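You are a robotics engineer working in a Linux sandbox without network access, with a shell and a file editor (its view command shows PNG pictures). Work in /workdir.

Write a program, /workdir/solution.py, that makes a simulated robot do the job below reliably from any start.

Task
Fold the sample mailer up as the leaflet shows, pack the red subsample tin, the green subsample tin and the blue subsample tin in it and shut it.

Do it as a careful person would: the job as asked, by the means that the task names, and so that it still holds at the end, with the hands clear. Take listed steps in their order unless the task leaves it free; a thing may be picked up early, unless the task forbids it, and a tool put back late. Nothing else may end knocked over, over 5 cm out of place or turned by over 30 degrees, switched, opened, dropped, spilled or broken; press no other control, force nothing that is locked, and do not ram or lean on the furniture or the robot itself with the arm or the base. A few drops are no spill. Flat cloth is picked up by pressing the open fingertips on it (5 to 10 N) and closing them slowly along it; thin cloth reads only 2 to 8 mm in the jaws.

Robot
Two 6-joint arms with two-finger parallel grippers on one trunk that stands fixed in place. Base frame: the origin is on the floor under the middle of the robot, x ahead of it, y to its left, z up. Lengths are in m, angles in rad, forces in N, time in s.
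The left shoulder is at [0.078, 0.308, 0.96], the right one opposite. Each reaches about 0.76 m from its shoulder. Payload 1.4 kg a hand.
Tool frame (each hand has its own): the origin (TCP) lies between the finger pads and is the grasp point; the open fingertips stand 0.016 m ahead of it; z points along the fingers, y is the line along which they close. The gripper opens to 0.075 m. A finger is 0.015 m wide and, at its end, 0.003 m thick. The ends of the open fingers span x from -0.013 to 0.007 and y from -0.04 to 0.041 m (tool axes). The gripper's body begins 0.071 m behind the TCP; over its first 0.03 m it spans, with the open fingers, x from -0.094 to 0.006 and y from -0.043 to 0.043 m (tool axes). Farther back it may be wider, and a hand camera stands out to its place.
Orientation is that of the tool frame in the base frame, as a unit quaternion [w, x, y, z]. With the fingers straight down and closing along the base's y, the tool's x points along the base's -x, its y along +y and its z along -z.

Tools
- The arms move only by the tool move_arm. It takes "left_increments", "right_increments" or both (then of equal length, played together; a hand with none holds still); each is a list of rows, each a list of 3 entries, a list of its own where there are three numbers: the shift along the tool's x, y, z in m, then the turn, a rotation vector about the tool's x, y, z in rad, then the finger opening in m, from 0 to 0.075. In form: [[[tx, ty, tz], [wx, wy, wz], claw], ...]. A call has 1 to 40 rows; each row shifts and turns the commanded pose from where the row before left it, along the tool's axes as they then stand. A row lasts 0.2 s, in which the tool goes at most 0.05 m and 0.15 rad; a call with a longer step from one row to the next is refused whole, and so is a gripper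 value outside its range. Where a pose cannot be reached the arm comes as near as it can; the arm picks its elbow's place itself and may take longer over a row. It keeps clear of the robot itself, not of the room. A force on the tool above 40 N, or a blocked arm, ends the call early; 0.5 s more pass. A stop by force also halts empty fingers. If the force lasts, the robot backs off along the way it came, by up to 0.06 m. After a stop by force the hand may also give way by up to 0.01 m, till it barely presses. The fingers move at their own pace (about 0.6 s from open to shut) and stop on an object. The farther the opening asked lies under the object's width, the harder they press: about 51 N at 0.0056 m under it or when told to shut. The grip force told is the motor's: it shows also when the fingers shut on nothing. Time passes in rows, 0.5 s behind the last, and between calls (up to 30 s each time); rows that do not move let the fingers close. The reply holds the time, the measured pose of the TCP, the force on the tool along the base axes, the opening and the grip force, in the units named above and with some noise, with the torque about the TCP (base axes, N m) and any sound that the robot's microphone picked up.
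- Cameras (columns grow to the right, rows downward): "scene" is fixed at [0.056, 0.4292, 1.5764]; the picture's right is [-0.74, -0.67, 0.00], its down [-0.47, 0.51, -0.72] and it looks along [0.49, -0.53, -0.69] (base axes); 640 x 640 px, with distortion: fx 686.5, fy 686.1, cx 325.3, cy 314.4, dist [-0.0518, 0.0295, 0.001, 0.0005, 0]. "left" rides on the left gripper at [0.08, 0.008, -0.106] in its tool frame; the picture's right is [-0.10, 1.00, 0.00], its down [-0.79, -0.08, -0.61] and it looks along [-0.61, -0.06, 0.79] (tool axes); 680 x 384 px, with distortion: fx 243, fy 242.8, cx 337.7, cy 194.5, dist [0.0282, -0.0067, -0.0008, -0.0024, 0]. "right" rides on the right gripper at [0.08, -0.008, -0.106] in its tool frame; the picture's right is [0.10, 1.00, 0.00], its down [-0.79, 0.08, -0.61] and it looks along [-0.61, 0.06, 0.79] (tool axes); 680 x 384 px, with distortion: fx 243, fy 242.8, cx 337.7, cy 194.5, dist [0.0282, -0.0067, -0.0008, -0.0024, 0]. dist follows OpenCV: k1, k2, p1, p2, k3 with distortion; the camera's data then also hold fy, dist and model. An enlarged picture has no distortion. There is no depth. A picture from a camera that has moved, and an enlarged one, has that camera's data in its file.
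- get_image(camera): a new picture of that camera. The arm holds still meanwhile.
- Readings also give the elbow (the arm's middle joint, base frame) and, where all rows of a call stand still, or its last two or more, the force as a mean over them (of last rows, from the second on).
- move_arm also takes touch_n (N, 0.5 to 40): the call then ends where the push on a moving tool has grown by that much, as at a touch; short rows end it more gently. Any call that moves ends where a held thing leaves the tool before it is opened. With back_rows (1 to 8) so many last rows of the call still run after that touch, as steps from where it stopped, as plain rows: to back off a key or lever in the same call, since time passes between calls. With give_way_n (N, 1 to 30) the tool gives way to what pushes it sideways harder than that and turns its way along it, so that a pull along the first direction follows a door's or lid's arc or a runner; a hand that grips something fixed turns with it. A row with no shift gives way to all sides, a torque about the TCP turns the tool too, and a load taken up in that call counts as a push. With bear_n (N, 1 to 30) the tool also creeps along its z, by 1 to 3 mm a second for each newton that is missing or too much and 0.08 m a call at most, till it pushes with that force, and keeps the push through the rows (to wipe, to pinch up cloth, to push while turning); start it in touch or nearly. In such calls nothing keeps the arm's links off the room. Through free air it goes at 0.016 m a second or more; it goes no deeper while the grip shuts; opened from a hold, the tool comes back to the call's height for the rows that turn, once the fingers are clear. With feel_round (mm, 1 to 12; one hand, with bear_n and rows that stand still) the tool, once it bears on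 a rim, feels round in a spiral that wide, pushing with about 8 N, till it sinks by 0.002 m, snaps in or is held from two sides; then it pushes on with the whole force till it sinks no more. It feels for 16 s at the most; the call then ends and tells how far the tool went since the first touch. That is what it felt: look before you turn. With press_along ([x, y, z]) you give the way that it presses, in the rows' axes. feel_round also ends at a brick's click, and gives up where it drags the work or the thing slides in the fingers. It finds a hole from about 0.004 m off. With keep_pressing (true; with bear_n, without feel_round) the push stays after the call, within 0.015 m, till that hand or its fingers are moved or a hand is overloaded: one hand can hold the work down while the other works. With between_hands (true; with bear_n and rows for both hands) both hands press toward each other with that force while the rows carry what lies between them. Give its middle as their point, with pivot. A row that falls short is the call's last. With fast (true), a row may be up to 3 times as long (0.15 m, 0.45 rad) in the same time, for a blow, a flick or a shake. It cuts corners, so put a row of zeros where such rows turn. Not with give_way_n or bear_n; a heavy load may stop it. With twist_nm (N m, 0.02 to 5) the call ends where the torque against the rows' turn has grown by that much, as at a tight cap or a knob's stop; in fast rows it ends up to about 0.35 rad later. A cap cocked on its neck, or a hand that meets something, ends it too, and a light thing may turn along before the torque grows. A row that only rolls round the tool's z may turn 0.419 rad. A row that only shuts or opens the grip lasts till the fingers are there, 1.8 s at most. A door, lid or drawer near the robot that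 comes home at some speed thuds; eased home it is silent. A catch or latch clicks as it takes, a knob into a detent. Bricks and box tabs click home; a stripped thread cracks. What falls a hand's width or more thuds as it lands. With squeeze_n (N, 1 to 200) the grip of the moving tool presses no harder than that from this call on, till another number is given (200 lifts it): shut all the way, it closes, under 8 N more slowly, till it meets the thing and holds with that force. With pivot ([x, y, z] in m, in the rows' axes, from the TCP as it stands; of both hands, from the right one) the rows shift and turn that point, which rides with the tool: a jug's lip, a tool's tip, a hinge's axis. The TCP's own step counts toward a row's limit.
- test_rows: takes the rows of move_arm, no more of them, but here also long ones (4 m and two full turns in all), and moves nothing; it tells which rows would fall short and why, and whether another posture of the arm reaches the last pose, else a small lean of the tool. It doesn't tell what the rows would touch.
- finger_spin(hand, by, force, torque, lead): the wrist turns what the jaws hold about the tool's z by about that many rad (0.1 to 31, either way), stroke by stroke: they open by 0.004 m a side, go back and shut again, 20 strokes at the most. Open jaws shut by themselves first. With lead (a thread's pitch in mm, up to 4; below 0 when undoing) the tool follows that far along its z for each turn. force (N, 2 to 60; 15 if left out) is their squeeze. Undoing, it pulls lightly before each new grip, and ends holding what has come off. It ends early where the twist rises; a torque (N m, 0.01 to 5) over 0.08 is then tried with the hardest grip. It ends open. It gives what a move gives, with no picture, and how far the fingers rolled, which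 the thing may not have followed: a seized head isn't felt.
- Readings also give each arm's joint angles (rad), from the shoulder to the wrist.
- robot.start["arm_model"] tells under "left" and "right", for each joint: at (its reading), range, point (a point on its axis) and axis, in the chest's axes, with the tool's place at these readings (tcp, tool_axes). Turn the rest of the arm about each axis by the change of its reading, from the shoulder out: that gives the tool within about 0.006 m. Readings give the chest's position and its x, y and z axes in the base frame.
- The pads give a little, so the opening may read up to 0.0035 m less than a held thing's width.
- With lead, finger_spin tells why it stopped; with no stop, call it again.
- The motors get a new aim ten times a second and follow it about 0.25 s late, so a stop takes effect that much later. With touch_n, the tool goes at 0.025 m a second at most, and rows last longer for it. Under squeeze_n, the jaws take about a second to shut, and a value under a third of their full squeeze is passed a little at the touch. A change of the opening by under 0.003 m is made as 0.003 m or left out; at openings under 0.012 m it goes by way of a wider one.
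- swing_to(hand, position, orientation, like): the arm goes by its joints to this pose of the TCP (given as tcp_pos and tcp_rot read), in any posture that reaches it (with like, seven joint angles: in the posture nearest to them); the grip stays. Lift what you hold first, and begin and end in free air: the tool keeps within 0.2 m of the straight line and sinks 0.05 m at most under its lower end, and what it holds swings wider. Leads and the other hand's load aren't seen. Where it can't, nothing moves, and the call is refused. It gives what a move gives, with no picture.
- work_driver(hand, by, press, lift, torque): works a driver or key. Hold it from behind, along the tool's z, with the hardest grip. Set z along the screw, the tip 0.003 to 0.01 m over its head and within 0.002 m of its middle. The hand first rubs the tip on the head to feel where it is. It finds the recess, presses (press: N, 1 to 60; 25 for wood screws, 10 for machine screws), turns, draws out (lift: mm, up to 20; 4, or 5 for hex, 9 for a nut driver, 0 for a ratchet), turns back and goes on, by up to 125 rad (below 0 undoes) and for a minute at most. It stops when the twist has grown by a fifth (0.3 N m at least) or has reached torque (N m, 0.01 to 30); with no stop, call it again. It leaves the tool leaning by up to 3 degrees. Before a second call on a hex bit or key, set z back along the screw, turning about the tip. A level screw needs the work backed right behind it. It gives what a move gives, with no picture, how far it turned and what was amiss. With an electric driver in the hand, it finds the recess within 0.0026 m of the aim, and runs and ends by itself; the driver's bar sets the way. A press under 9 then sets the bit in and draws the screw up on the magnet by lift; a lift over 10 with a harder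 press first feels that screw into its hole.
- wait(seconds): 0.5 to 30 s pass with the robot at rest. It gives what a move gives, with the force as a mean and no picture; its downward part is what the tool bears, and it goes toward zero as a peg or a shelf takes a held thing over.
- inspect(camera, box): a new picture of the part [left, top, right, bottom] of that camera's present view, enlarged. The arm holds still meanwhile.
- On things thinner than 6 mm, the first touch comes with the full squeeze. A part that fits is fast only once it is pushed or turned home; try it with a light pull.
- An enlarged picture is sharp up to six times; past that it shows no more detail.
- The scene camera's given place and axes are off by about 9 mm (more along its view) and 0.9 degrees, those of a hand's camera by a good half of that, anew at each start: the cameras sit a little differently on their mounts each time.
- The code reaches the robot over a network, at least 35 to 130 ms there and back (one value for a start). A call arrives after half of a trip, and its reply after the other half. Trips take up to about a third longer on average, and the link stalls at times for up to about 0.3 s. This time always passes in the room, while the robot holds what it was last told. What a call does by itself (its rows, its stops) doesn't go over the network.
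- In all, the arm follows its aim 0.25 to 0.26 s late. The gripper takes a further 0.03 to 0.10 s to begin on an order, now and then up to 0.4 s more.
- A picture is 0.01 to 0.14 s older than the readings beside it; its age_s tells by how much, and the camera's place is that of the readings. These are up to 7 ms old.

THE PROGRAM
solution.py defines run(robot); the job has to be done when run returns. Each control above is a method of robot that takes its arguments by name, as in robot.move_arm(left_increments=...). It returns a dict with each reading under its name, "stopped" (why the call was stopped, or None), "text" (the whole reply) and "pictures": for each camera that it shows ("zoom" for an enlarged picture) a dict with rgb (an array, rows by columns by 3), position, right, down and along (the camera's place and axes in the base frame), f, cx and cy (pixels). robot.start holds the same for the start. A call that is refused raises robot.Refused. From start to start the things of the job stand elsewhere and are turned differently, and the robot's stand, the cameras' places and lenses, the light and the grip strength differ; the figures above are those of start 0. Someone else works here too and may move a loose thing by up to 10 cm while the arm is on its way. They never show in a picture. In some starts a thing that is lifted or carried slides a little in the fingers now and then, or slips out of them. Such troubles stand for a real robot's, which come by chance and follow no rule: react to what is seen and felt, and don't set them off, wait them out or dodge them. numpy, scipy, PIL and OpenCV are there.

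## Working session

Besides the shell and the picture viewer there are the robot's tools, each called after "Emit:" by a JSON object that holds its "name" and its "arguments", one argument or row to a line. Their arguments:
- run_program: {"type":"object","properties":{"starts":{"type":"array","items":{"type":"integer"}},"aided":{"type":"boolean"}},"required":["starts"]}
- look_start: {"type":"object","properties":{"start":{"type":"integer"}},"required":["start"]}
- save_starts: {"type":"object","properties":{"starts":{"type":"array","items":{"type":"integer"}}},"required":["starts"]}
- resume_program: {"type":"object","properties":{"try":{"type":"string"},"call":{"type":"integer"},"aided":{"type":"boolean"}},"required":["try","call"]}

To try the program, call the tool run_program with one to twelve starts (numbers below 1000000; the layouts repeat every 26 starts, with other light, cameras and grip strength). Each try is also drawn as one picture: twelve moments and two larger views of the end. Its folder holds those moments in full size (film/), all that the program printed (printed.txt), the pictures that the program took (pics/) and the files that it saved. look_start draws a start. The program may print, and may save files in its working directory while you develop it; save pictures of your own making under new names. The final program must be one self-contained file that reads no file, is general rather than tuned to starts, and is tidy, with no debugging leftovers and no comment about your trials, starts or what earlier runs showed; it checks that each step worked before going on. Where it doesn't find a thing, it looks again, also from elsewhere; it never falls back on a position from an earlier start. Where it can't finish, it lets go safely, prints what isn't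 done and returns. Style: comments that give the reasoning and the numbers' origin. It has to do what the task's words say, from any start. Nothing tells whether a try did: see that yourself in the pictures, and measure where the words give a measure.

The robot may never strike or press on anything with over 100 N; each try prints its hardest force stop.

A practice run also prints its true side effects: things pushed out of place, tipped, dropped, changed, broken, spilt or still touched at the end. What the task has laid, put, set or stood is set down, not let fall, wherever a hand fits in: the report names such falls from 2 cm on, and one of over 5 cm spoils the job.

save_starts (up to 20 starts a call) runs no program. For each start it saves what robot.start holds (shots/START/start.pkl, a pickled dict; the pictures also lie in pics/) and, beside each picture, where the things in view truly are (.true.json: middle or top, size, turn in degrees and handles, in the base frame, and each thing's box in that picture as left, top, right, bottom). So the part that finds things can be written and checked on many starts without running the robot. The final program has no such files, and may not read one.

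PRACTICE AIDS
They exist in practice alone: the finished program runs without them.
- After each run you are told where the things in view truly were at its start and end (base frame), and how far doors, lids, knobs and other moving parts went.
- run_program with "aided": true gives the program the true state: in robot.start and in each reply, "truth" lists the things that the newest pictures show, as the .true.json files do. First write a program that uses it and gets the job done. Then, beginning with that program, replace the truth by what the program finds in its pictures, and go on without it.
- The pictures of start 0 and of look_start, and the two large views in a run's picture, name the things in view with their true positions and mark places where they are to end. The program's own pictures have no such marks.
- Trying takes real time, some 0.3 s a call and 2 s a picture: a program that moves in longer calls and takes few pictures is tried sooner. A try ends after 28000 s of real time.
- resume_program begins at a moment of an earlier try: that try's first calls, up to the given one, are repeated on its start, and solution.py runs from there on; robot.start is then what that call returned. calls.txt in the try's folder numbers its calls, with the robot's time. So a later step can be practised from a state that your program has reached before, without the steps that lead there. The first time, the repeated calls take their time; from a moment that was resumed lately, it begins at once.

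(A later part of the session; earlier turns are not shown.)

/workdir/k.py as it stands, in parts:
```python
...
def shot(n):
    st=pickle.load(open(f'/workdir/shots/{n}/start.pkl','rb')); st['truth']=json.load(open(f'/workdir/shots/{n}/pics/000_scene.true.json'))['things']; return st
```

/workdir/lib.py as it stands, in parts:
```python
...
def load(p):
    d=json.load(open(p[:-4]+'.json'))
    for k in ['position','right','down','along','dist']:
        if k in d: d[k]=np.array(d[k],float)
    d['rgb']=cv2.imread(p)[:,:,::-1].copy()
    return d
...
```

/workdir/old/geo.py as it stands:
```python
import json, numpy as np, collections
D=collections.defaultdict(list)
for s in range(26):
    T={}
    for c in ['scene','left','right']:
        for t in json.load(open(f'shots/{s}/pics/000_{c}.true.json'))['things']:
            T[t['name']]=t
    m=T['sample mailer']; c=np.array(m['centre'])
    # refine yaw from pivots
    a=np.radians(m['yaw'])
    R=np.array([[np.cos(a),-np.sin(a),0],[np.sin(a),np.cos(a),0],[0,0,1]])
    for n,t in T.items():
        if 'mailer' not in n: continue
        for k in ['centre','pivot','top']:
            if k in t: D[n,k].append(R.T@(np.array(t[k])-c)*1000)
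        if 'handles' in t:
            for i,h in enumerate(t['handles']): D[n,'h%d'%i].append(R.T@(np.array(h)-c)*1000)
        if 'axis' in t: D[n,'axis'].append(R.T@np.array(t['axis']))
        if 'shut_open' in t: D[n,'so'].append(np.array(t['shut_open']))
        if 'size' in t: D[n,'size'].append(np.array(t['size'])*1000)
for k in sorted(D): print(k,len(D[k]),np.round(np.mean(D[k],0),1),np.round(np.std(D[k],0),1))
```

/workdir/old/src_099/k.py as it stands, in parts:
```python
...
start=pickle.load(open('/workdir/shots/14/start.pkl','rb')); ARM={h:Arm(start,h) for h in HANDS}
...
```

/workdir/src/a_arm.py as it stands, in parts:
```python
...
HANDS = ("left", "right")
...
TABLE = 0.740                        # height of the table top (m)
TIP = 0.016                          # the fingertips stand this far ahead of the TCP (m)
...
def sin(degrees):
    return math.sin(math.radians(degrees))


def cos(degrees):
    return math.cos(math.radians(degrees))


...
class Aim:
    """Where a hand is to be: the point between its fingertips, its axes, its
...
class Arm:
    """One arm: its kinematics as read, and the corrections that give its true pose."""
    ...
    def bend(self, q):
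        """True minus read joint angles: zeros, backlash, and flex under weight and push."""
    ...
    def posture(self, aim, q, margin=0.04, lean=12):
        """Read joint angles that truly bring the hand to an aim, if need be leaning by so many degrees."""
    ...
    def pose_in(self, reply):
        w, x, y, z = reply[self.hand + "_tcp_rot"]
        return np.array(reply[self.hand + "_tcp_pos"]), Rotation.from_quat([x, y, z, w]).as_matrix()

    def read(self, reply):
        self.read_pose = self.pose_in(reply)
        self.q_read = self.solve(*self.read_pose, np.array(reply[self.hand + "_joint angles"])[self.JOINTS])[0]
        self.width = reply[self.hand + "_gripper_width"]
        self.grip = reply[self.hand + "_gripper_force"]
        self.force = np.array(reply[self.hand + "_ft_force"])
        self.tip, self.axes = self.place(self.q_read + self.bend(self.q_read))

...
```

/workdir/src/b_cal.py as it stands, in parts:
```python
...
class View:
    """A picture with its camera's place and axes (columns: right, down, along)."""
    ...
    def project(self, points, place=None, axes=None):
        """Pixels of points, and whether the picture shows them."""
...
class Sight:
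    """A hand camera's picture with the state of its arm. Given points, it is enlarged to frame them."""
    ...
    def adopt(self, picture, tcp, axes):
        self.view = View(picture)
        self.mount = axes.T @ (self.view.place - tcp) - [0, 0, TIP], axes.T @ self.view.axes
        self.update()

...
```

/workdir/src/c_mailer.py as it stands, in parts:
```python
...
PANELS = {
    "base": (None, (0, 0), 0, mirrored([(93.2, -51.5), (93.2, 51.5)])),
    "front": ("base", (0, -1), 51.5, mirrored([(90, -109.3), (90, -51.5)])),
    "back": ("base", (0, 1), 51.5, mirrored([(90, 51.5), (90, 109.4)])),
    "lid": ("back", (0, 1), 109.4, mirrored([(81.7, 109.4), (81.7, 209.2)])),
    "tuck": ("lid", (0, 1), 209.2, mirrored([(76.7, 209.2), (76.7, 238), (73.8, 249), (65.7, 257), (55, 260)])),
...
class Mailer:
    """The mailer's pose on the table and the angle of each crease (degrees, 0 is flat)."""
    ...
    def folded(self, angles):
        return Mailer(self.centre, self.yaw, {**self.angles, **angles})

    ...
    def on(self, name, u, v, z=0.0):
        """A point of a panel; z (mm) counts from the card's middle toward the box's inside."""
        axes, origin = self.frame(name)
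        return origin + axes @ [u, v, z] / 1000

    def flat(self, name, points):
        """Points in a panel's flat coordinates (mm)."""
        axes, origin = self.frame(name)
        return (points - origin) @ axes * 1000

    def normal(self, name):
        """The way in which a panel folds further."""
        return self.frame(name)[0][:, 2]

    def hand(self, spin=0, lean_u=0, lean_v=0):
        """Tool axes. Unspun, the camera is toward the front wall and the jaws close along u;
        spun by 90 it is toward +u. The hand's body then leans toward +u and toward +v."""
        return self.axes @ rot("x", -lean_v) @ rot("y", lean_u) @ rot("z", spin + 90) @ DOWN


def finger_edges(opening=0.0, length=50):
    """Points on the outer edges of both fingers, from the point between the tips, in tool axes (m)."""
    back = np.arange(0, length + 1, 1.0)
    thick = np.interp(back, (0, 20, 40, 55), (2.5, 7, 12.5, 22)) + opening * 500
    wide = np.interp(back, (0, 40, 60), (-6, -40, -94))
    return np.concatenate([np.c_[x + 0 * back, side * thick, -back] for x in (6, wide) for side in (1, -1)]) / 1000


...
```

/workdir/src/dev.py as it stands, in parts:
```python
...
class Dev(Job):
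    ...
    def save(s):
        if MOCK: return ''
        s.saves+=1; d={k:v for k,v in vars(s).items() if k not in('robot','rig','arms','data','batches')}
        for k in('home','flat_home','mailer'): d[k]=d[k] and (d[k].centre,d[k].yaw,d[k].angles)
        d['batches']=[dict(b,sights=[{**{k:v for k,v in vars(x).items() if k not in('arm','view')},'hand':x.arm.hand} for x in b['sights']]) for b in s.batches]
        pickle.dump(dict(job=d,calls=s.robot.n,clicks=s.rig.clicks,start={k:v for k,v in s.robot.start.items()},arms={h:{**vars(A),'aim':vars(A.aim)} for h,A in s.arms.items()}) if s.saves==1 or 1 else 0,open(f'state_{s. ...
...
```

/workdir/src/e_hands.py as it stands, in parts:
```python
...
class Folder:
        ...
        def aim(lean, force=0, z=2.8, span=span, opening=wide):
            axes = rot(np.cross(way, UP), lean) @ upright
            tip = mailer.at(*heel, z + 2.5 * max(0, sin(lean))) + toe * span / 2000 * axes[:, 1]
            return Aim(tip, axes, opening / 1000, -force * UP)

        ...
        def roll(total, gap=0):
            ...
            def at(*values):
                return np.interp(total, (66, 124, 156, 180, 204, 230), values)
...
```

```bash
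cd /workdir; sed -n 1,42p prims.py; cat mont.py | head -30
```

```text
def pry(x,jobs,end=22,squeeze=12,down=18,start=-2.3,gap=67):
    g=x.g; m=x.model()
    def Q(lean,F=0,z=2.8,gap=gap,wc=gap+8):
        o={}
        for hand,(heel,way,spin) in jobs.items():
            way=m.axes@np.array([*way,0.0]); base=m.hand(spin); f=np.sign(base[:,1]@way)
            R=rot(np.cross(way,UP),lean)@base
            o[hand]=Aim(m.at(*heel,z+2.5*max(0,math.sin(math.radians(lean))))+f*gap/2000*R[:,1],R,wc/1000,-F*UP)
        return o
    def seq(*qs): return {h:[q[h] for q in qs] for h in jobs}
    G=gap+8; late=down if end<25 else 11
    g.travel(Q(start,0,50,G)); g.move(Q(start,0,12,G)); g.settle(*jobs)
    g.move(seq(Q(start,0,2.8,G),Q(start,down,2.8,G)),step=0.005)
    g.move(Q(start,down,wc=0),hold=5,squeeze_n=squeeze)
    g.move(seq(Q(20,down,wc=0,gap=gap-4),Q(end,late,wc=0,gap=gap-4)),swing=0.05); x.look('crack',''.join(h[0] for h in jobs))
    g.move(Q(end,late,gap=gap-4),hold=3,squeeze_n=200); g.move(seq(Q(end,0,3,G),Q(end/2,0,30,G),Q(0,0,60,G))); x.look('re','',update=True)
def hold(x,hand,u,v,lu,lv,F=20,w=0,spin=None,above=50):
    side=x.g.arms[hand].side
    H=lambda z,F=0:x.T(u,v,z,90*side if spin is None else spin,lu,lv,w,(0,-0.006*lv*F,-F),low=True)
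    x.g.travel({hand:H(above)}); x.g.move({hand:H(10)},step=0.008); x.g.settle(hand); x.g.move({hand:[H(2.8),H(2.8,F)]},step=0.005)
    return H
def fork(m,ax,depth,force,u=65,opening=0.04):
    tip=m.on('front',u,-109.3,-1.4)+depth/1000*ax[:,2]
    tip-=ax[:,2]*max(0,TABLE+0.003+0.006*abs(ax[2,0])+0.0025*abs(ax[2,1])-tip[2])/-ax[2,2]
    return Aim(tip+ax[:,1]*np.sign(ax[:,1]@m.axes[:,1])*opening/2,ax,opening,force)
def tilted(m,th):
    a=m.folded({'back':th}); R=rot(m.axes[:,0],-th); p=m.at(0,51.5,1.4)
    a.frames={'base':(R@m.axes,p+R@(m.at(0,0,1.4)-p))}; return a
def lift_base(x):
    T=x.T; g=x.g; m=x.model(); ax=m.hand(90,8,-25); V=m.axes[:,1]; f0=m.angles['front']
    def Lf(th,k=1,f=None,depth=16):
        a=tilted(m.folded({'front':f0 if f is None else f}),th); e=a.on('front',65,-109.3); r=unit(m.at(65,51.5,0)-e)
        return fork(a,ax,min(depth,((e[2]-TABLE)*1000-2)/0.9),k*(np.interp(th,(25,60),(2.5,0.8))*r+np.interp(th,(10,30),(2.2,1.2))*np.cross(m.axes[:,0],r)))
    p=Lf(0,0); back=p.but(tip=p.tip-0.012*V)
    x.move(R=back.but(tip=back.tip+0.05*UP))
    H=hold(x,'left',-45,85,-22,0,w=30)
    x.move(R=back.but(tip=back.tip+0.006*UP)); g.settle('right'); x.move(R=[back,p,p.but(push=2.5*V)],step=0.004)
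    x.move(R=[Lf(0,1,f0+4),Lf(0,1,15),Lf(0,1,22)],step=0.006)
    x.move(R=[Lf(t,1,22) for t in (3,10,20,30,40,50,60,72)],step=0.01); x.look('lift'); chk('72',tilted(m,70),H(2.8),Lf(70))
    e=Lf(30,0)
    x.move(R=[Lf(72,0,20),Lf(50,0,15),e,e.but(tip=e.tip-0.025*V),e.but(tip=e.tip-0.025*V+0.05*UP),T(260,-20,170,60,30,0)],step=0.02)
    x.move(L=[H(2.8),H(10),T(-45,50,70,-90,-22,0)],step=0.01); x.look('free',update=True)
import sys,glob
from PIL import Image, ImageDraw
d=sorted(glob.glob('runs/*'))[-1]
pat=sys.argv[1] if len(sys.argv)>1 else '*zoom'
cols=int(sys.argv[2]) if len(sys.argv)>2 else 4
sz=int(sys.argv[3]) if len(sys.argv)>3 else 480
sl=eval('slice('+sys.argv[4]+')') if len(sys.argv)>4 else slice(None)
if len(sys.argv)>5: d=glob.glob('runs/'+sys.argv[5]+'*')[0]
f=sorted(sum([glob.glob(f'{d}/pics/{p}.png') for p in pat.split(',')],[]),key=lambda p:int(p.split('/')[-1].split('_')[0]))
f=[p for p in f if not p.split('/')[-1].startswith('000_')][sl]
ims=[Image.open(p) for p in f]
ims=[i.resize((sz,sz*i.size[1]//i.size[0]),Image.LANCZOS).point(lambda v:int(255*(v/255)**0.75)) for i in ims]
h=max(i.size[1] for i in ims)
W=Image.new('RGB',(cols*sz,h*((len(f)+cols-1)//cols)))
for i,(p,im) in enumerate(zip(f,ims)):
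    ImageDraw.Draw(im).text((4,4),p.split('/')[-1],fill=(255,255,0))
    W.paste(im,((i%cols)*sz,(i//cols)*h))
W.save('v/m.png'); print(d,len(f))
```

```bash
cd /workdir; sed -n 43,78p prims.py; sed -n 125,132p prims.py; sed -n 167,179p prims.py; python3 - <<'E'
import pickle
D=pickle.load(open('runs/105_start16/data.pkl','rb'))
print([(d['call'],[v[0] for v in d['views']]) for d in D if d['kind']=='look'][-14:])
E
ls runs/105_start16/pics | grep png | tail -24 | tr '\n' ' '
```

```text
def wing_sweep(x,top=163):
    T=x.T; g=x.g
    H=lambda z,F=0:T(-30,0,z,-90,-18,-7,0,(0,0,-F),low=True)
    a=g.arms['left'].aim.but(push=np.zeros(3)); x.move(L=[a,a.but(tip=a.tip+0.008*UP),H(10)],step=0.01); g.settle('left'); x.move(L=[H(2.8),H(2.8,20)],step=0.005)
    x.look('held',update=True)
    if MOCK: x.ang.update(bw=30,fw=50)
    m=x.model(); U=m.axes[:,0]; V=m.axes[:,1]
    def W(th,sw,p,opening=0,M=0.17,down=None,u=94,r=126):
        a=m.folded({'back':th,'right wing':p}); fr=a.frame('back')[0]; t=math.radians(th)
        F=fr@[0,0,M/r*1000] if down is None else -down*UP-V*(M/r*1000+down*math.cos(t))/math.sin(t)
        q=Aim(a.on('right wing',u,51.5+r),rot(U,th-90)@rot(UP,-p)@m.hand(90,90-sw),opening,F); chk(th,a,H(2.8) if th<90 else None,q); return q
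    th=m.angles['back']; w0=W(th,-5,28,0.046,0); n=m.frame('back')[0][:,2]; w1=w0.but(tip=w0.tip-0.013*n); out=w1.but(tip=w1.tip+U*0.05)
    x.travel(R=out.but(tip=out.tip+UP*0.06)); x.move(R=out); g.settle('right'); x.move(R=w1,step=0.01)
    x.move(R=[w0.but(opening=0.02)]); x.move(R=w0.but(opening=0),squeeze_n=10,hold=4)
    for t,sw,p in ((42,3,26),(54,10,22),(66,20,15),(78,32,5),(89,35,-5)):
        g.follow('right',[W(t,sw,p)],step=0.012,most=2)
    x.move(R=W(89,35,-3),squeeze_n=200,hold=3,leaning=True); x.move(R=W(89,35,-3,down=10),leaning=True); x.look('89')
    x.move(L=[H(2.8),H(10),T(-40,-10,70,-90,-18,-10),T(-200,-40,90,-90,-18,-5),T(-215,40,110,-90,-15,8)],step=0.03)
    Wd=lambda t,d,M:W(t,35,np.interp(t,(89,110,150),(-3,-6,-22)),down=d,M=M)
    x.move(R=[Wd(*k) for k in ((98,10,0.18),(108,8,0.19),(120,6,0.19),(140,4.5,0.24))],step=0.008,leaning=True); x.look('140',update=True)
    x.save('d0'); back_press(x,Wd,top)
    x.move(R=Wd(134,3,0.16))
    x.move(R=[Wd(*k) for k in ((120,5,0.12),(105,7,0.06),(94,7,0),(94,0,0))],step=0.012)
    e=W(94,35,0,0.04,0); x.move(R=e,hold=2); e=e.but(tip=e.tip-0.04*e.axes[:,2]); x.move(R=[e,e.but(tip=e.tip+m.axes@[0.06,-0.03,0])]); x.look('rest',update=True)
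def back_press(x,Wd,top=163):
    g=x.g; m=x.model(); V=m.axes[:,1]
    def P(th,F=0,gap=0):
        a=m.folded({'back':th}); p=Aim(a.on('back',-45,51.5+45,-1.4-gap)+0.003*UP,m.hand(-90,-25,3),0,-F*(UP+V*np.interp(th,(130,150),(0.27,0.05))))
        chk(f'P{th}',a,p,Wd(min(th,150),0,0)); return p
    p=P(134,0,8); out=p.but(tip=p.tip+0.02*UP+0.01*V)
    x.move(L=[out.but(tip=out.tip-0.1*m.axes[:,0]+0.02*UP),out,p]); x.move(L=[P(136),P(140,7)],step=0.005); x.look('on')
    for t,F in ((150,13),(157,18),(top,22)):
        x.move(L=P(t,F),R=Wd(min(t,150),1.5,0.08),step=0.004)
    x.robot.wait(seconds=8); x.look('pressed')
    x.move(L=[P(152,6),P(140,4)],R=[Wd(146,2,0.1),Wd(138,3,0.15)],step=0.006); x.look('back')
    x.move(L=[P(136),p,out,out.but(tip=out.tip-0.1*m.axes[:,0]+0.02*UP),x.T(-240,20,110,-90,-20,0)],step=0.02); x.look('left')
def ears(x,hand,top=138):
    for wall in ('back','front'):
        for _ in range(3):
            ear(x,hand,wall,top)
            if x.ang[hand[0]+wall[0]+'e']>68: break
        else: raise Trouble('ear')
def unhold(x,hand,up=70):
    a=x.g.arms[hand].aim; a=a.but(push=np.zeros(3)); x.g.move({hand:[a,a.but(tip=a.tip+0.008*UP),a.but(tip=a.tip+up/1000*UP)]},step=0.02)
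def hold_wall(x,hand,F=18,to=88,u=62,lean=28):
    g=x.g; s=g.arms[hand].side; m=x.model()
    def H(th,w,F=0,h=35,M=0):
        a=m.folded({'front':th}); p=Aim(a.on('front',s*u,-51.5-h),rot(m.axes[:,0],90-th)@m.hand(s*90,s*lean),w,-F*UP); chk(f'H{th}',a,**{hand[0].upper():p}); return p
    th=m.angles['front']
    g.travel({hand:H(th,0.03,h=100)}); g.move({hand:[H(th,0.03,h=65),H(th,0.03)]}); g.settle(hand)
    g.move({hand:H(th,0)},hold=4,squeeze_n=200)
    g.move({hand:[H(t,0,f) for t,f in ((th,4),((th+to)/2,8),(to,10),(to,F))]},swing=0.06); x.look('pinch',hand[0],update=True)
    return H
def let_go(x,hand):
    g=x.g; s=g.arms[hand].side; a=g.arms[hand].aim.but(push=np.zeros(3))
    g.move({hand:a}); g.move({hand:a.but(opening=0.025)},hold=1); a=a.but(opening=0.025)
    g.move({hand:[a.but(tip=a.tip+0.05*UP),a.but(tip=a.tip+0.06*UP+0.16*s*x.M[:,0]-0.03*x.M[:,1])]})
[(166, [42, 43]), (179, [44, 45]), (186, [46, 47]), (206, [48, 49]), (213, [50, 51]), (237, [52, 53]), (251, [54, 55]), (259, [56, 57]), (270, [58, 59]), (281, [60, 61]), (291, [62, 63]), (301, [64, 65]), (310, [66, 67]), (321, [68, 69])]
220_zoom.png 221_zoom.png 241_zoom.png 242_zoom.png 248_zoom.png 249_zoom.png 274_zoom.png 275_zoom.png 289_zoom.png 290_zoom.png 298_zoom.png 299_zoom.png 310_zoom.png 311_zoom.png 322_zoom.png 323_zoom.png 332_zoom.png 333_zoom.png 343_zoom.png 344_zoom.png 352_zoom.png 353_zoom.png 364_zoom.png 365_zoom.png 
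```

```bash
cd /workdir; python3 mont.py '*zoom' 3 600 -20,-11 105_start16
```

```text
runs/105_start16 9
```

View /workdir/v/m.png

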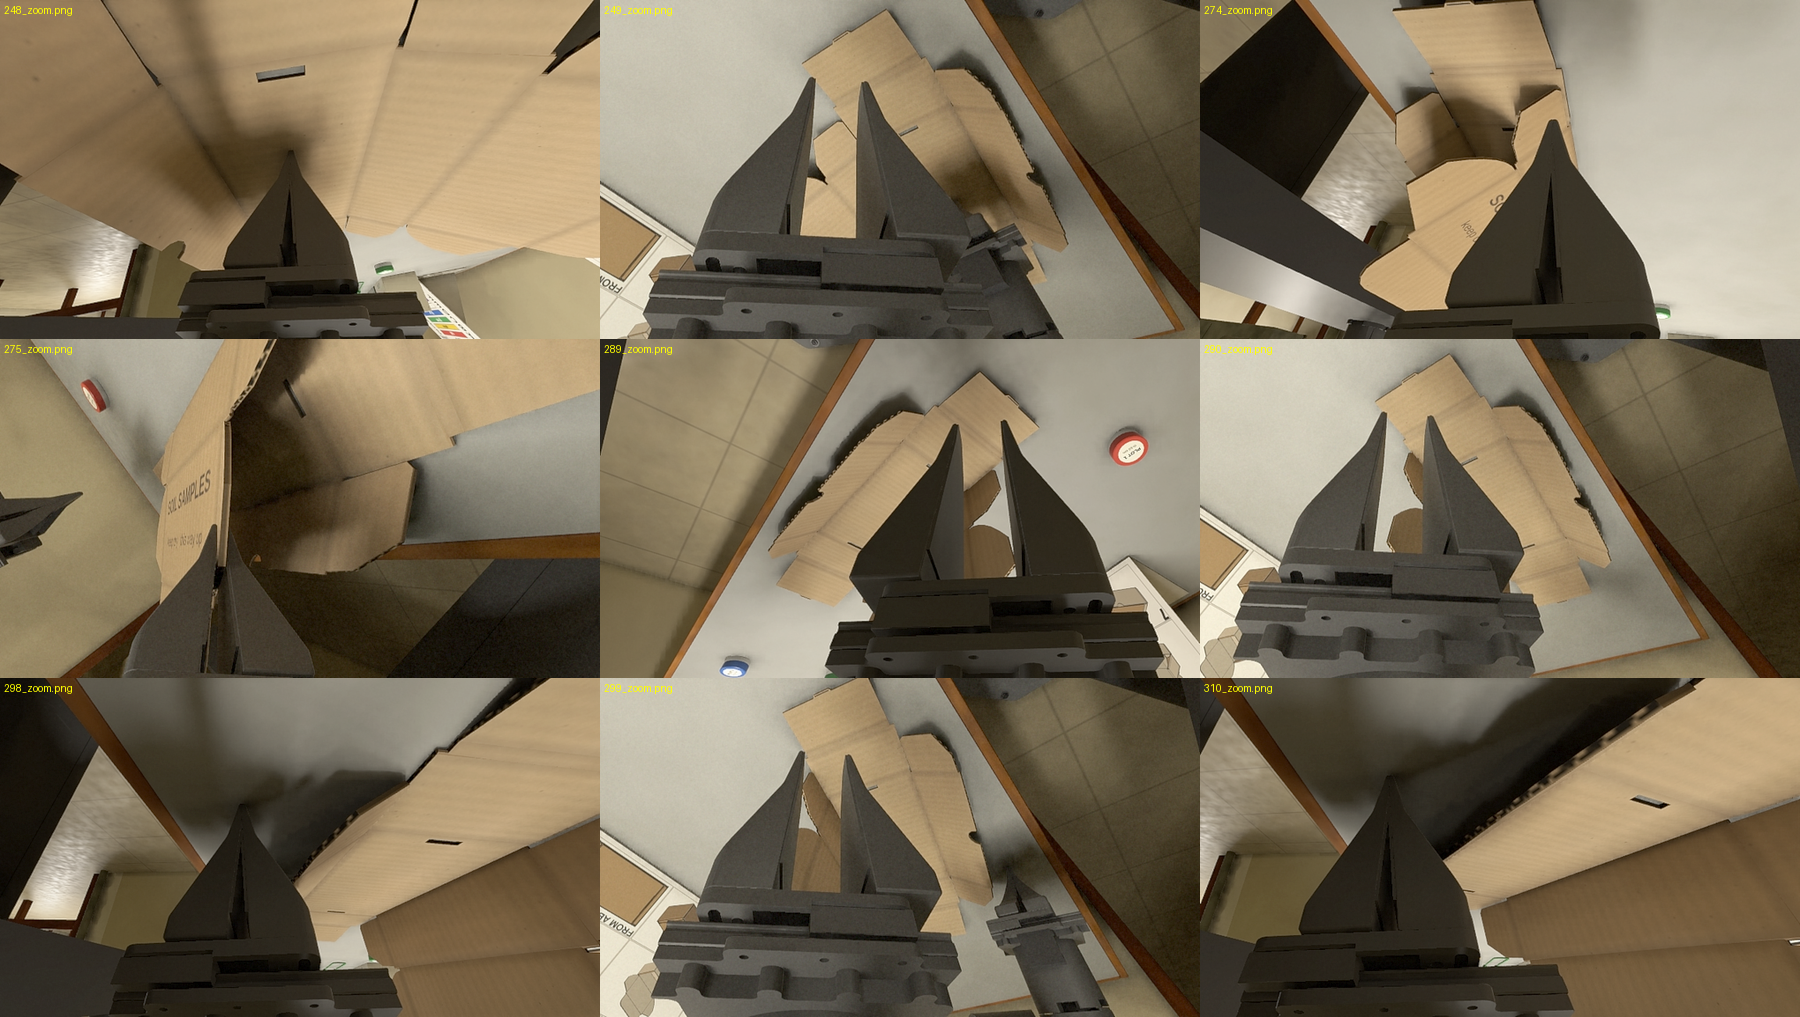

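```bash
cd /workdir; cat k.py; cat geo.py; cat > /tmp/t.py <<'E'
exec(open('k.py').read())
from PIL import Image
st=pickle.load(open('shots/16/start.pkl','rb'))
out=[]
for h,f,w in (('left','shots/16/pics/000_left.png',0.075),('right',sorted(glob.glob('runs/105_start16/pics/*_right.png'))[3],0.0)):
    A=Arm(st,h); v=View(st['pictures'][h]); tcp,ax=A.read_pose; tip=tcp+TIP*ax[:,2]
    im=np.array(Image.open(f).convert('RGB')); im=(255*(im/255)**0.6).astype(np.uint8); im=cv2.resize(im,None,fx=1.3,fy=1.3)
    P=finger_edges(w,60); px,ok=v.project(tip+P@ax.T)
    for p in px[ok]: cv2.circle(im,tuple((p*1.3).astype(int)),1,(255,0,0),-1)
    for back,c in ((71,(0,255,0)),(87,(0,255,255)),(100,(255,255,0))):
        P=np.array([[x,y,-back] for x in (6,25) for y in range(-60,61,10)])/1000; px,ok=v.project(tip+P@ax.T)
        for p in px[ok]: cv2.circle(im,tuple((p*1.3).astype(int)),2,c,-1)
    out.append(im)
Image.fromarray(np.hstack(out)).save('v/m.png')
E
python3 /tmp/t.py
```

```text
import pickle,json,os,numpy as np
exec(''.join(open(f'/workdir/src/{n}.py').read() for n in ('a_arm','b_cal','c_mailer','d_see','e_hands','f_job','dev'))); exec(open('/workdir/geo.py').read())
def shot(n):
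    st=pickle.load(open(f'/workdir/shots/{n}/start.pkl','rb')); st['truth']=json.load(open(f'/workdir/shots/{n}/pics/000_scene.true.json'))['things']; return st
# hand / link point clouds for offline clearance checks
_HC={}
def hand_parts(opening):
    k=round(opening*500)
    if k not in _HC:
        w=k; P={}
        def box(x0,x1,y0,y1,b0,b1,d=7):
            g=np.array(np.meshgrid(*[np.linspace(a,b,max(2,int(abs(b-a)/d)+1)) for a,b in ((x0,x1),(y0,y1),(b0,b1))])).reshape(3,-1).T
            return g[np.isin(g[:,0],(x0,x1))|np.isin(g[:,1],(y0,y1))|np.isin(g[:,2],(b0,b1))]
        def fin(bs): return np.unique(np.concatenate([box(np.interp(b,(0,40,60),(-6,-40,-94)),6,s*w,s*(w+np.interp(b,(0,20,40,55),(2.5,7,12.5,22))),b,b,6) for b in bs for s in (1,-1)]),axis=0)
        P['tip']=fin(range(0,28,4)); P['fing']=fin(range(30,56,5))
        P['body']=np.r_[box(-94,6,-43,43,60,100,10),box(-94,6,-w-27,w+27,55,70,10)]
        P['cam']=np.r_[box(-10,80,-12,12,132,140,12),box(72,104,-20,20,118,150,10)]
        _HC[k]={n:p*[1,1,-1]/1000 for n,p in P.items()}
    return _HC[k]
def cyl(a,b,r,n=12):
    d=unit(b-a); e=unit(np.cross(d,[0.3,0.5,0.8])); f=np.cross(d,e); t=np.linspace(0,6.283,n,endpoint=False)
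    ring=r*(np.outer(np.cos(t),e)+np.outer(np.sin(t),f))
    return np.concatenate([a+k*(b-a)+ring for k in np.linspace(0,1,2+int(np.linalg.norm(b-a)/0.018))])
def arm_cloud(arm,q,opening):
    tcp,ax,J,P=arm.chain(q); A=J[3:].T.copy(); c=P[4]+A[4]*((P[5]-P[4])@A[4]); A[4]=unit(c-P[4]); tip=tcp+TIP*ax[:,2]
    o={k:tip+p@ax.T for k,p in hand_parts(opening).items()}
    o['link']=np.concatenate([cyl(c+0.036*A[4],c-0.076*A[4],0.032),cyl(P[3]-0.036*A[3],P[3]+0.036*A[3],0.032),cyl(c,c+ax[:,2]*0.09,0.031),cyl(P[3],P[3]+0.6*(P[2]-P[3]),0.035)])
    return o
_OUT={n:(np.array(PANELS[n][3],float),unit(np.roll(np.array(PANELS[n][3],float),-1,0)-np.array(PANELS[n][3],float))) for n in PANELS}
def pdist(m,name,p):
    f=m.flat(name,p); cs,al=_OUT[name]; keep=abs(f[:,2])<25
    if not keep.any(): return 25
    f=f[keep]; off=f[:,None,:2]-cs
    d=np.maximum(0,-(al[:,0]*off[...,1]-al[:,1]*off[...,0]).min(1)); return np.hypot(d,np.maximum(0,abs(f[:,2])-1.4)).min()
```

View /workdir/v/m.png

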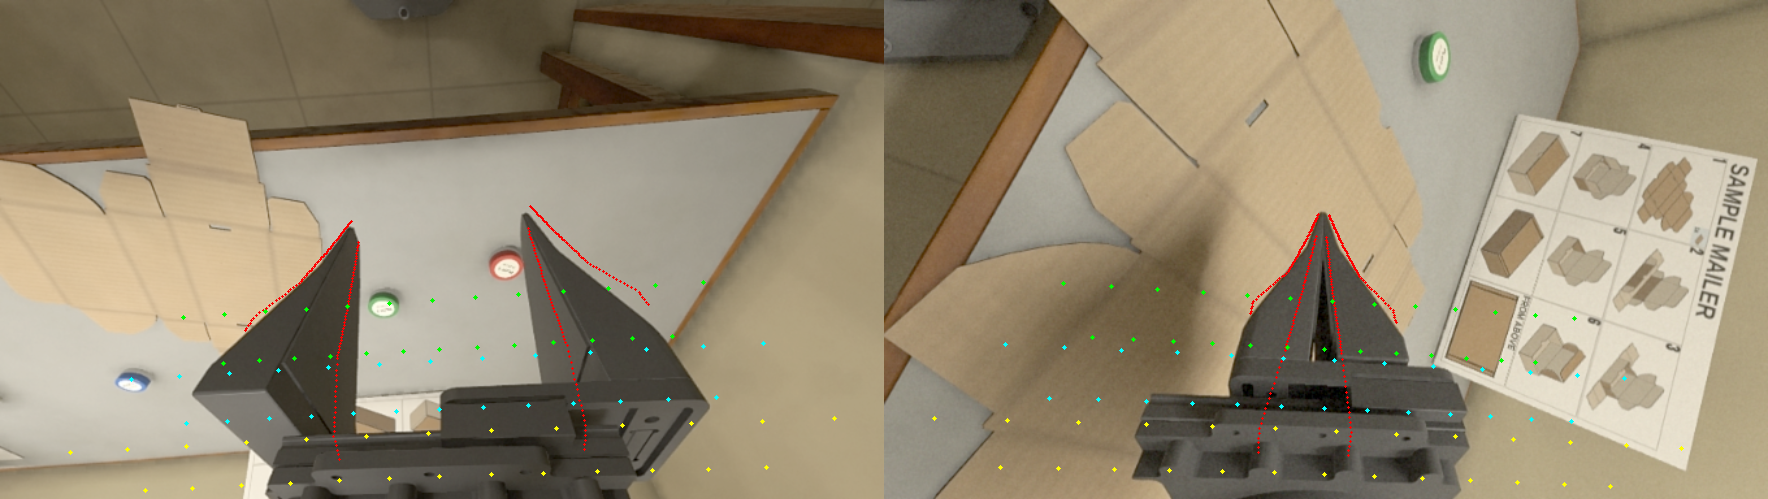

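```bash
cd /workdir; cat > /tmp/t.py <<'E'
exec(open('k.py').read())
from PIL import Image
import sys
st=shot(15); arms={h:Arm(st,h) for h in HANDS}
home=Mailer([0.40,-0.03,TABLE],-96); sq=Mailer(home.centre,-90)
S=[{'left inner':13,'right inner':13,'back':28,'front':10},{'left inner':13,'right inner':13,'back':90,'front':88,'right back ear':75,'right front ear':10},
   {'back':90,'front':90,'lid':-15,'tuck':50,'right wing':50,**{f'{h} {k}':v for h in HANDS for k,v in {'outer':90,'top':83,'inner':97,'front ear':90,'back ear':90}.items()}}]
rows=[]
for (u,v,z,spin,lean) in eval(sys.argv[1]):
    h='right'; A=arms[h]; side=1
    ax=sq.hand(side*spin,side*lean*sin(spin),-lean*cos(spin)); aim=Aim(sq.at(side*u,v,z),ax,0.0)
    for hh in HANDS:
      s=arms[hh].side
      for x in (0.375,0.45):
        q2=Mailer([x,-0.03,TABLE],-90)
        try: q=arms[hh].posture(Aim(q2.at(s*u,v,z),q2.hand(s*spin,s*lean*sin(spin),-lean*cos(spin)),0),arms[hh].q); print(hh[0],x,np.round(q,2),'margin',np.minimum(q-A.low,A.high-q).min().round(2),round(arms[hh].leant),end=' | ')
        except OutOfReach: print('out')
    print()
    sg=Sight.__new__(Sight); sg.arm=A; sg.q=A.posture(aim,A.q); sg.q=sg.q+A.bend(sg.q); sg.adopt(st['pictures'][h],*A.pose_in(st)); V=sg.view; print('cam',np.round(sq.flat('base',V.place)))
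    row=[]
    for a in S:
        m=home.folded(a); im=np.full((384,680,3),200,np.uint8)
        for n in sorted(PANELS,key=lambda n:-np.linalg.norm(np.mean([m.on(n,*c) for c in PANELS[n][3]],0)-V.place)):
            px,_=V.project(np.array([m.on(n,*c) for c in PANELS[n][3]])); k=0.6+0.4*abs(m.normal(n)@[.3,.3,.9])
            cv2.fillConvexPoly(im,px.astype(np.int32),(220*k,175*k,125*k)); cv2.polylines(im,[px.astype(np.int32)],True,(0,0,0))
        px,ok=V.project(aim.tip+finger_edges(0.0,80)@ax.T); cv2.fillConvexPoly(im,cv2.convexHull(px[ok].astype(np.int32)),(60,60,60)); im[290:,200:460]=60
        row.append(cv2.resize(im,None,fx=.75,fy=.75,interpolation=cv2.INTER_AREA))
    rows.append(np.hstack(row))
Image.fromarray(np.vstack(rows)).save('v/m.png')
E
python3 /tmp/t.py "[(200,-70,240,60,20),(185,-90,250,45,20),(215,-50,260,70,22)]"
```

```text
l 0.375 [ 0.45 -0.13  1.87  1.1   1.37 -0.6 ] margin 0.44 0 | l 0.45 [ 0.35  0.14  1.6   1.12  1.34 -0.7 ] margin 0.41 0 | r 0.375 [ 0.22 -0.19  1.91  1.17  1.31 -0.82] margin 0.37 0 | r 0.45 [ 0.17  0.09  1.64  1.17  1.3  -0.88] margin 0.37 0 | 
cam [ 306. -119.  327.]
l 0.375 [ 0.56 -0.19  1.88  1.09  1.49 -0.25] margin 0.44 0 | l 0.45 [ 0.43  0.07  1.64  1.09  1.45 -0.37] margin 0.44 0 | r 0.375 [ 0.32 -0.28  1.95  1.14  1.41 -0.47] margin 0.39 0 | r 0.45 [ 0.24 -0.    1.71  1.12  1.39 -0.55] margin 0.42 0 | 
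cam [ 275. -165.  337.]
l 0.375 [ 0.34 -0.07  1.73  1.22  1.27 -0.87] margin 0.32 0 | l 0.45 [ 0.26  0.21  1.43  1.26  1.26 -0.95] margin 0.27 0 | r 0.375 [ 0.11 -0.1   1.76  1.3   1.23 -1.1 ] margin 0.24 0 | r 0.45 [ 0.09  0.19  1.45  1.32  1.22 -1.13] margin 0.21 0 | 
cam [331. -81. 343.]
```

View /workdir/v/m.png

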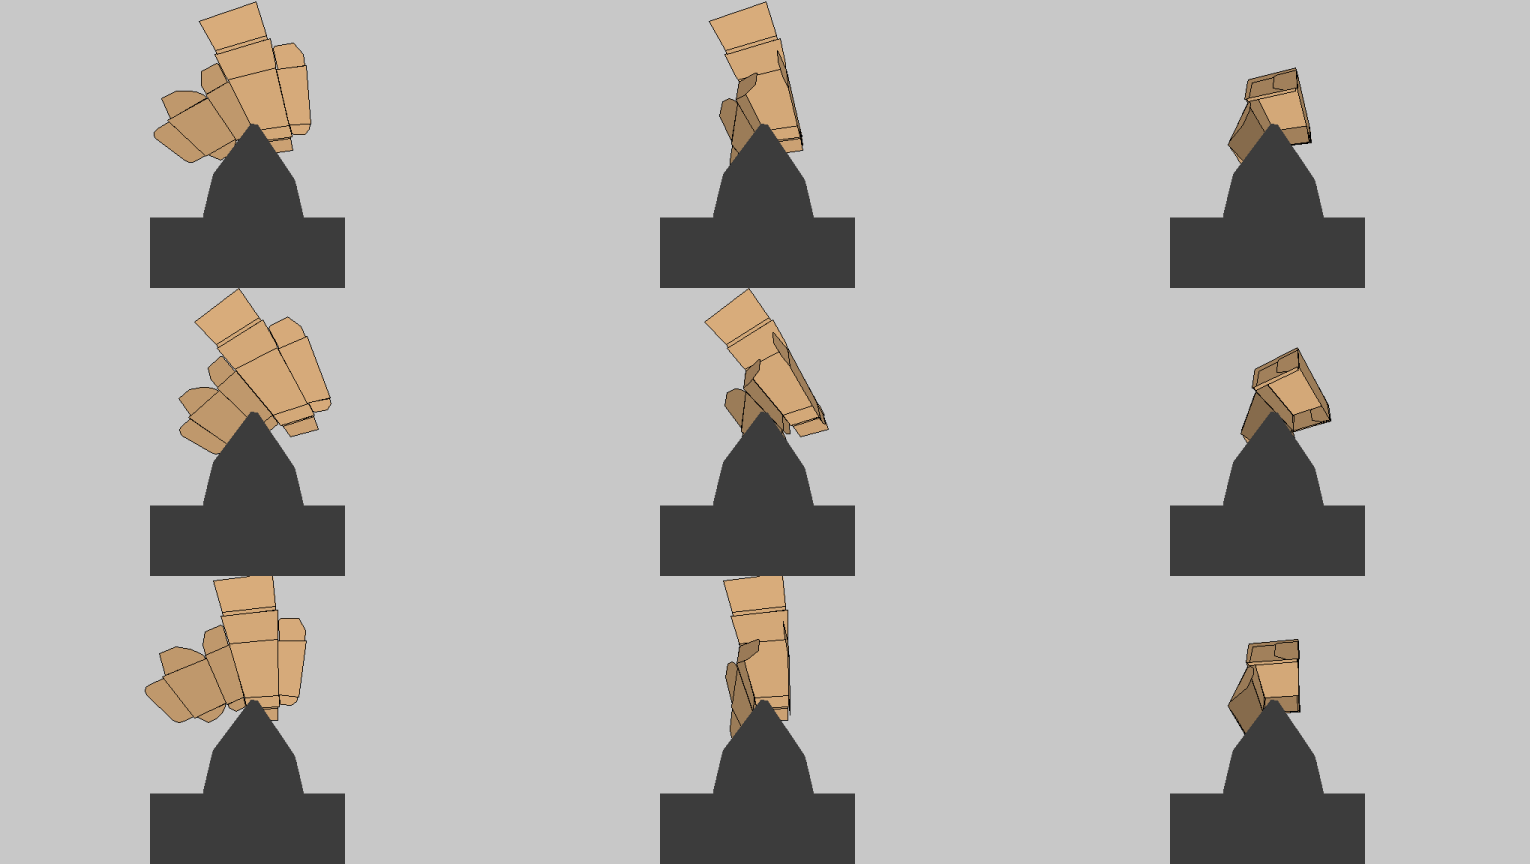

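```bash
cd /workdir; cat > /tmp/o.py <<'E'
exec(open('k.py').read())
st=shot(15); arms={h:Arm(st,h) for h in HANDS}
home=Mailer([0.40,-0.03,TABLE],-95); sq=Mailer(home.centre,-90)
S=[{'left inner':13,'right inner':13,'back':28,'front':10},{'left inner':13,'right inner':13,'back':90,'front':88,'right back ear':-25,'right front ear':10},
   {'back':90,'front':90,'lid':-18,'tuck':0,'right wing':0,**{f'{h} {k}':v for h in HANDS for k,v in {'outer':90,'top':83,'inner':97,'front ear':90,'back ear':90}.items()}}]
def pts(m):
    o=[]
    for n in PANELS:
        c=np.array(PANELS[n][3],float)
        for a,b in zip(c,np.roll(c,-1,0)):
            k=int(np.linalg.norm(b-a)/15)+1
            o+=[m.on(n,*(a+(b-a)*i/k)) for i in range(k)]
    return np.array(o)
P=np.concatenate([pts(home.folded(a)) for a in S]); U=home.flat('base',P)[:,0]
R=[]
for h in ('right',):
  A=arms[h]; s=A.side; wt=np.where(U*s>-60,1,0.4); tcp,ax0=A.pose_in(st); V=View(st['pictures'][h]); mp=ax0.T@(V.place-tcp)-[0,0,TIP]; ma=ax0.T@V.axes
  mask=np.zeros((384,680),np.uint8); px,ok=V.project(finger_edges(0.022,80),mp,ma); cv2.fillConvexPoly(mask,cv2.convexHull(px[ok].astype(np.int32)),1); mask[285:,195:465]=1; mask=cv2.dilate(mask,np.ones((13,13)))
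  for cam in ((270,-160,300),(290,-130,290),(250,-180,320)):
    best=[]
    for spin in range(-30,130,10):
      for lu in range(-15,41,5):
        for lv in range(-35,21,5):
            ax=sq.hand(s*spin,s*lu,lv); c=sq.at(s*cam[0],*cam[1:]); px,ok=V.project(P,c,ax@ma); ok&=(px>12).all(1)&(px<[668,372]).all(1); ip=np.where(ok[:,None],px,0).astype(int); ok&=mask[ip[:,1],ip[:,0]]==0
            best.append(((ok*wt).sum()/wt.sum(),spin,lu,lv,c-ax@mp))
    n=0
    for sc,spin,lu,lv,tip in sorted(best,key=lambda b:-b[0]):
        t=sq.flat('base',tip); mg=[]
        try:
            for hh in HANDS:
              for x in (0.375,0.45):
                q2=Mailer([x,-0.03,TABLE],-90); ss=arms[hh].side; q=arms[hh].posture(Aim(q2.at(ss*t[0],*t[1:]),q2.hand(ss*spin,ss*lu,lv),0),arms[hh].q,lean=.5); mg.append(np.minimum(q-A.low,A.high-q).min())
        except OutOfReach: continue
        print(cam,round(sc,3),spin,lu,lv,np.round(t),round(min(mg),2),np.round(q,1)); n+=1
        if n>6: break
E
python3 /tmp/o.py
```

```text
(270, -160, 300) 0.989 -10 10 -5 [255. -70. 184.] 0.42 [-0.1  0.3  1.7  1.1  1.4  0.1]
(270, -160, 300) 0.973 -10 15 -5 [244. -70. 185.] 0.42 [-0.1  0.3  1.7  1.1  1.3  0.1]
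(270, -160, 300) 0.971 -20 20 -5 [247. -72. 183.] 0.42 [-0.2  0.3  1.7  1.1  1.2  0.2]
(270, -160, 300) 0.97 0 5 -10 [251. -60. 192.] 0.49 [0.  0.2 1.7 1.  1.5 0. ]
(270, -160, 300) 0.97 -20 15 0 [257. -83. 175.] 0.36 [-0.1  0.3  1.7  1.2  1.3  0.2]
(270, -160, 300) 0.969 -10 10 0 [255. -80. 176.] 0.36 [-0.1  0.3  1.6  1.2  1.4  0.1]
(270, -160, 300) 0.969 -10 10 -10 [255. -60. 192.] 0.49 [-0.1  0.2  1.7  1.1  1.4  0.1]
(290, -130, 290) 0.975 0 5 -5 [271. -40. 174.] 0.41 [-0.   0.4  1.5  1.1  1.5 -0. ]
(290, -130, 290) 0.973 -10 15 0 [264. -50. 168.] 0.33 [-0.1  0.5  1.5  1.2  1.3  0. ]
(290, -130, 290) 0.972 -10 15 5 [264. -61. 162.] 0.26 [-0.1  0.5  1.5  1.3  1.3  0. ]
(290, -130, 290) 0.97 0 5 0 [271. -50. 167.] 0.34 [-0.   0.4  1.5  1.2  1.5 -0. ]
(290, -130, 290) 0.969 -20 25 0 [256. -53. 169.] 0.31 [-0.2  0.5  1.5  1.2  1.1  0.1]
(290, -130, 290) 0.968 -10 15 -5 [264. -40. 175.] 0.4 [-0.1  0.4  1.5  1.1  1.3  0. ]
(290, -130, 290) 0.967 0 10 -5 [261. -40. 176.] 0.41 [-0.1  0.4  1.5  1.1  1.4 -0.1]
(250, -180, 320) 0.984 -10 5 -5 [245. -90. 203.] 0.37 [0.  0.2 1.7 1.2 1.5 0.2]
(250, -180, 320) 0.98 -20 10 -5 [248. -92. 201.] 0.38 [-0.1  0.2  1.7  1.2  1.4  0.3]
(250, -180, 320) 0.978 -20 10 0 [ 248. -103.  194.] 0.32 [-0.1  0.2  1.7  1.2  1.4  0.3]
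(250, -180, 320) 0.977 -20 15 -5 [237. -92. 202.] 0.38 [-0.1  0.2  1.7  1.2  1.3  0.3]
(250, -180, 320) 0.974 -10 0 -5 [256. -90. 203.] 0.36 [0.  0.2 1.7 1.2 1.6 0.2]
(250, -180, 320) 0.973 -10 5 -10 [245. -80. 211.] 0.43 [0.  0.1 1.7 1.1 1.5 0.2]
(250, -180, 320) 0.971 -20 15 0 [ 237. -103.  195.] 0.32 [-0.1  0.2  1.7  1.2  1.3  0.3]
```

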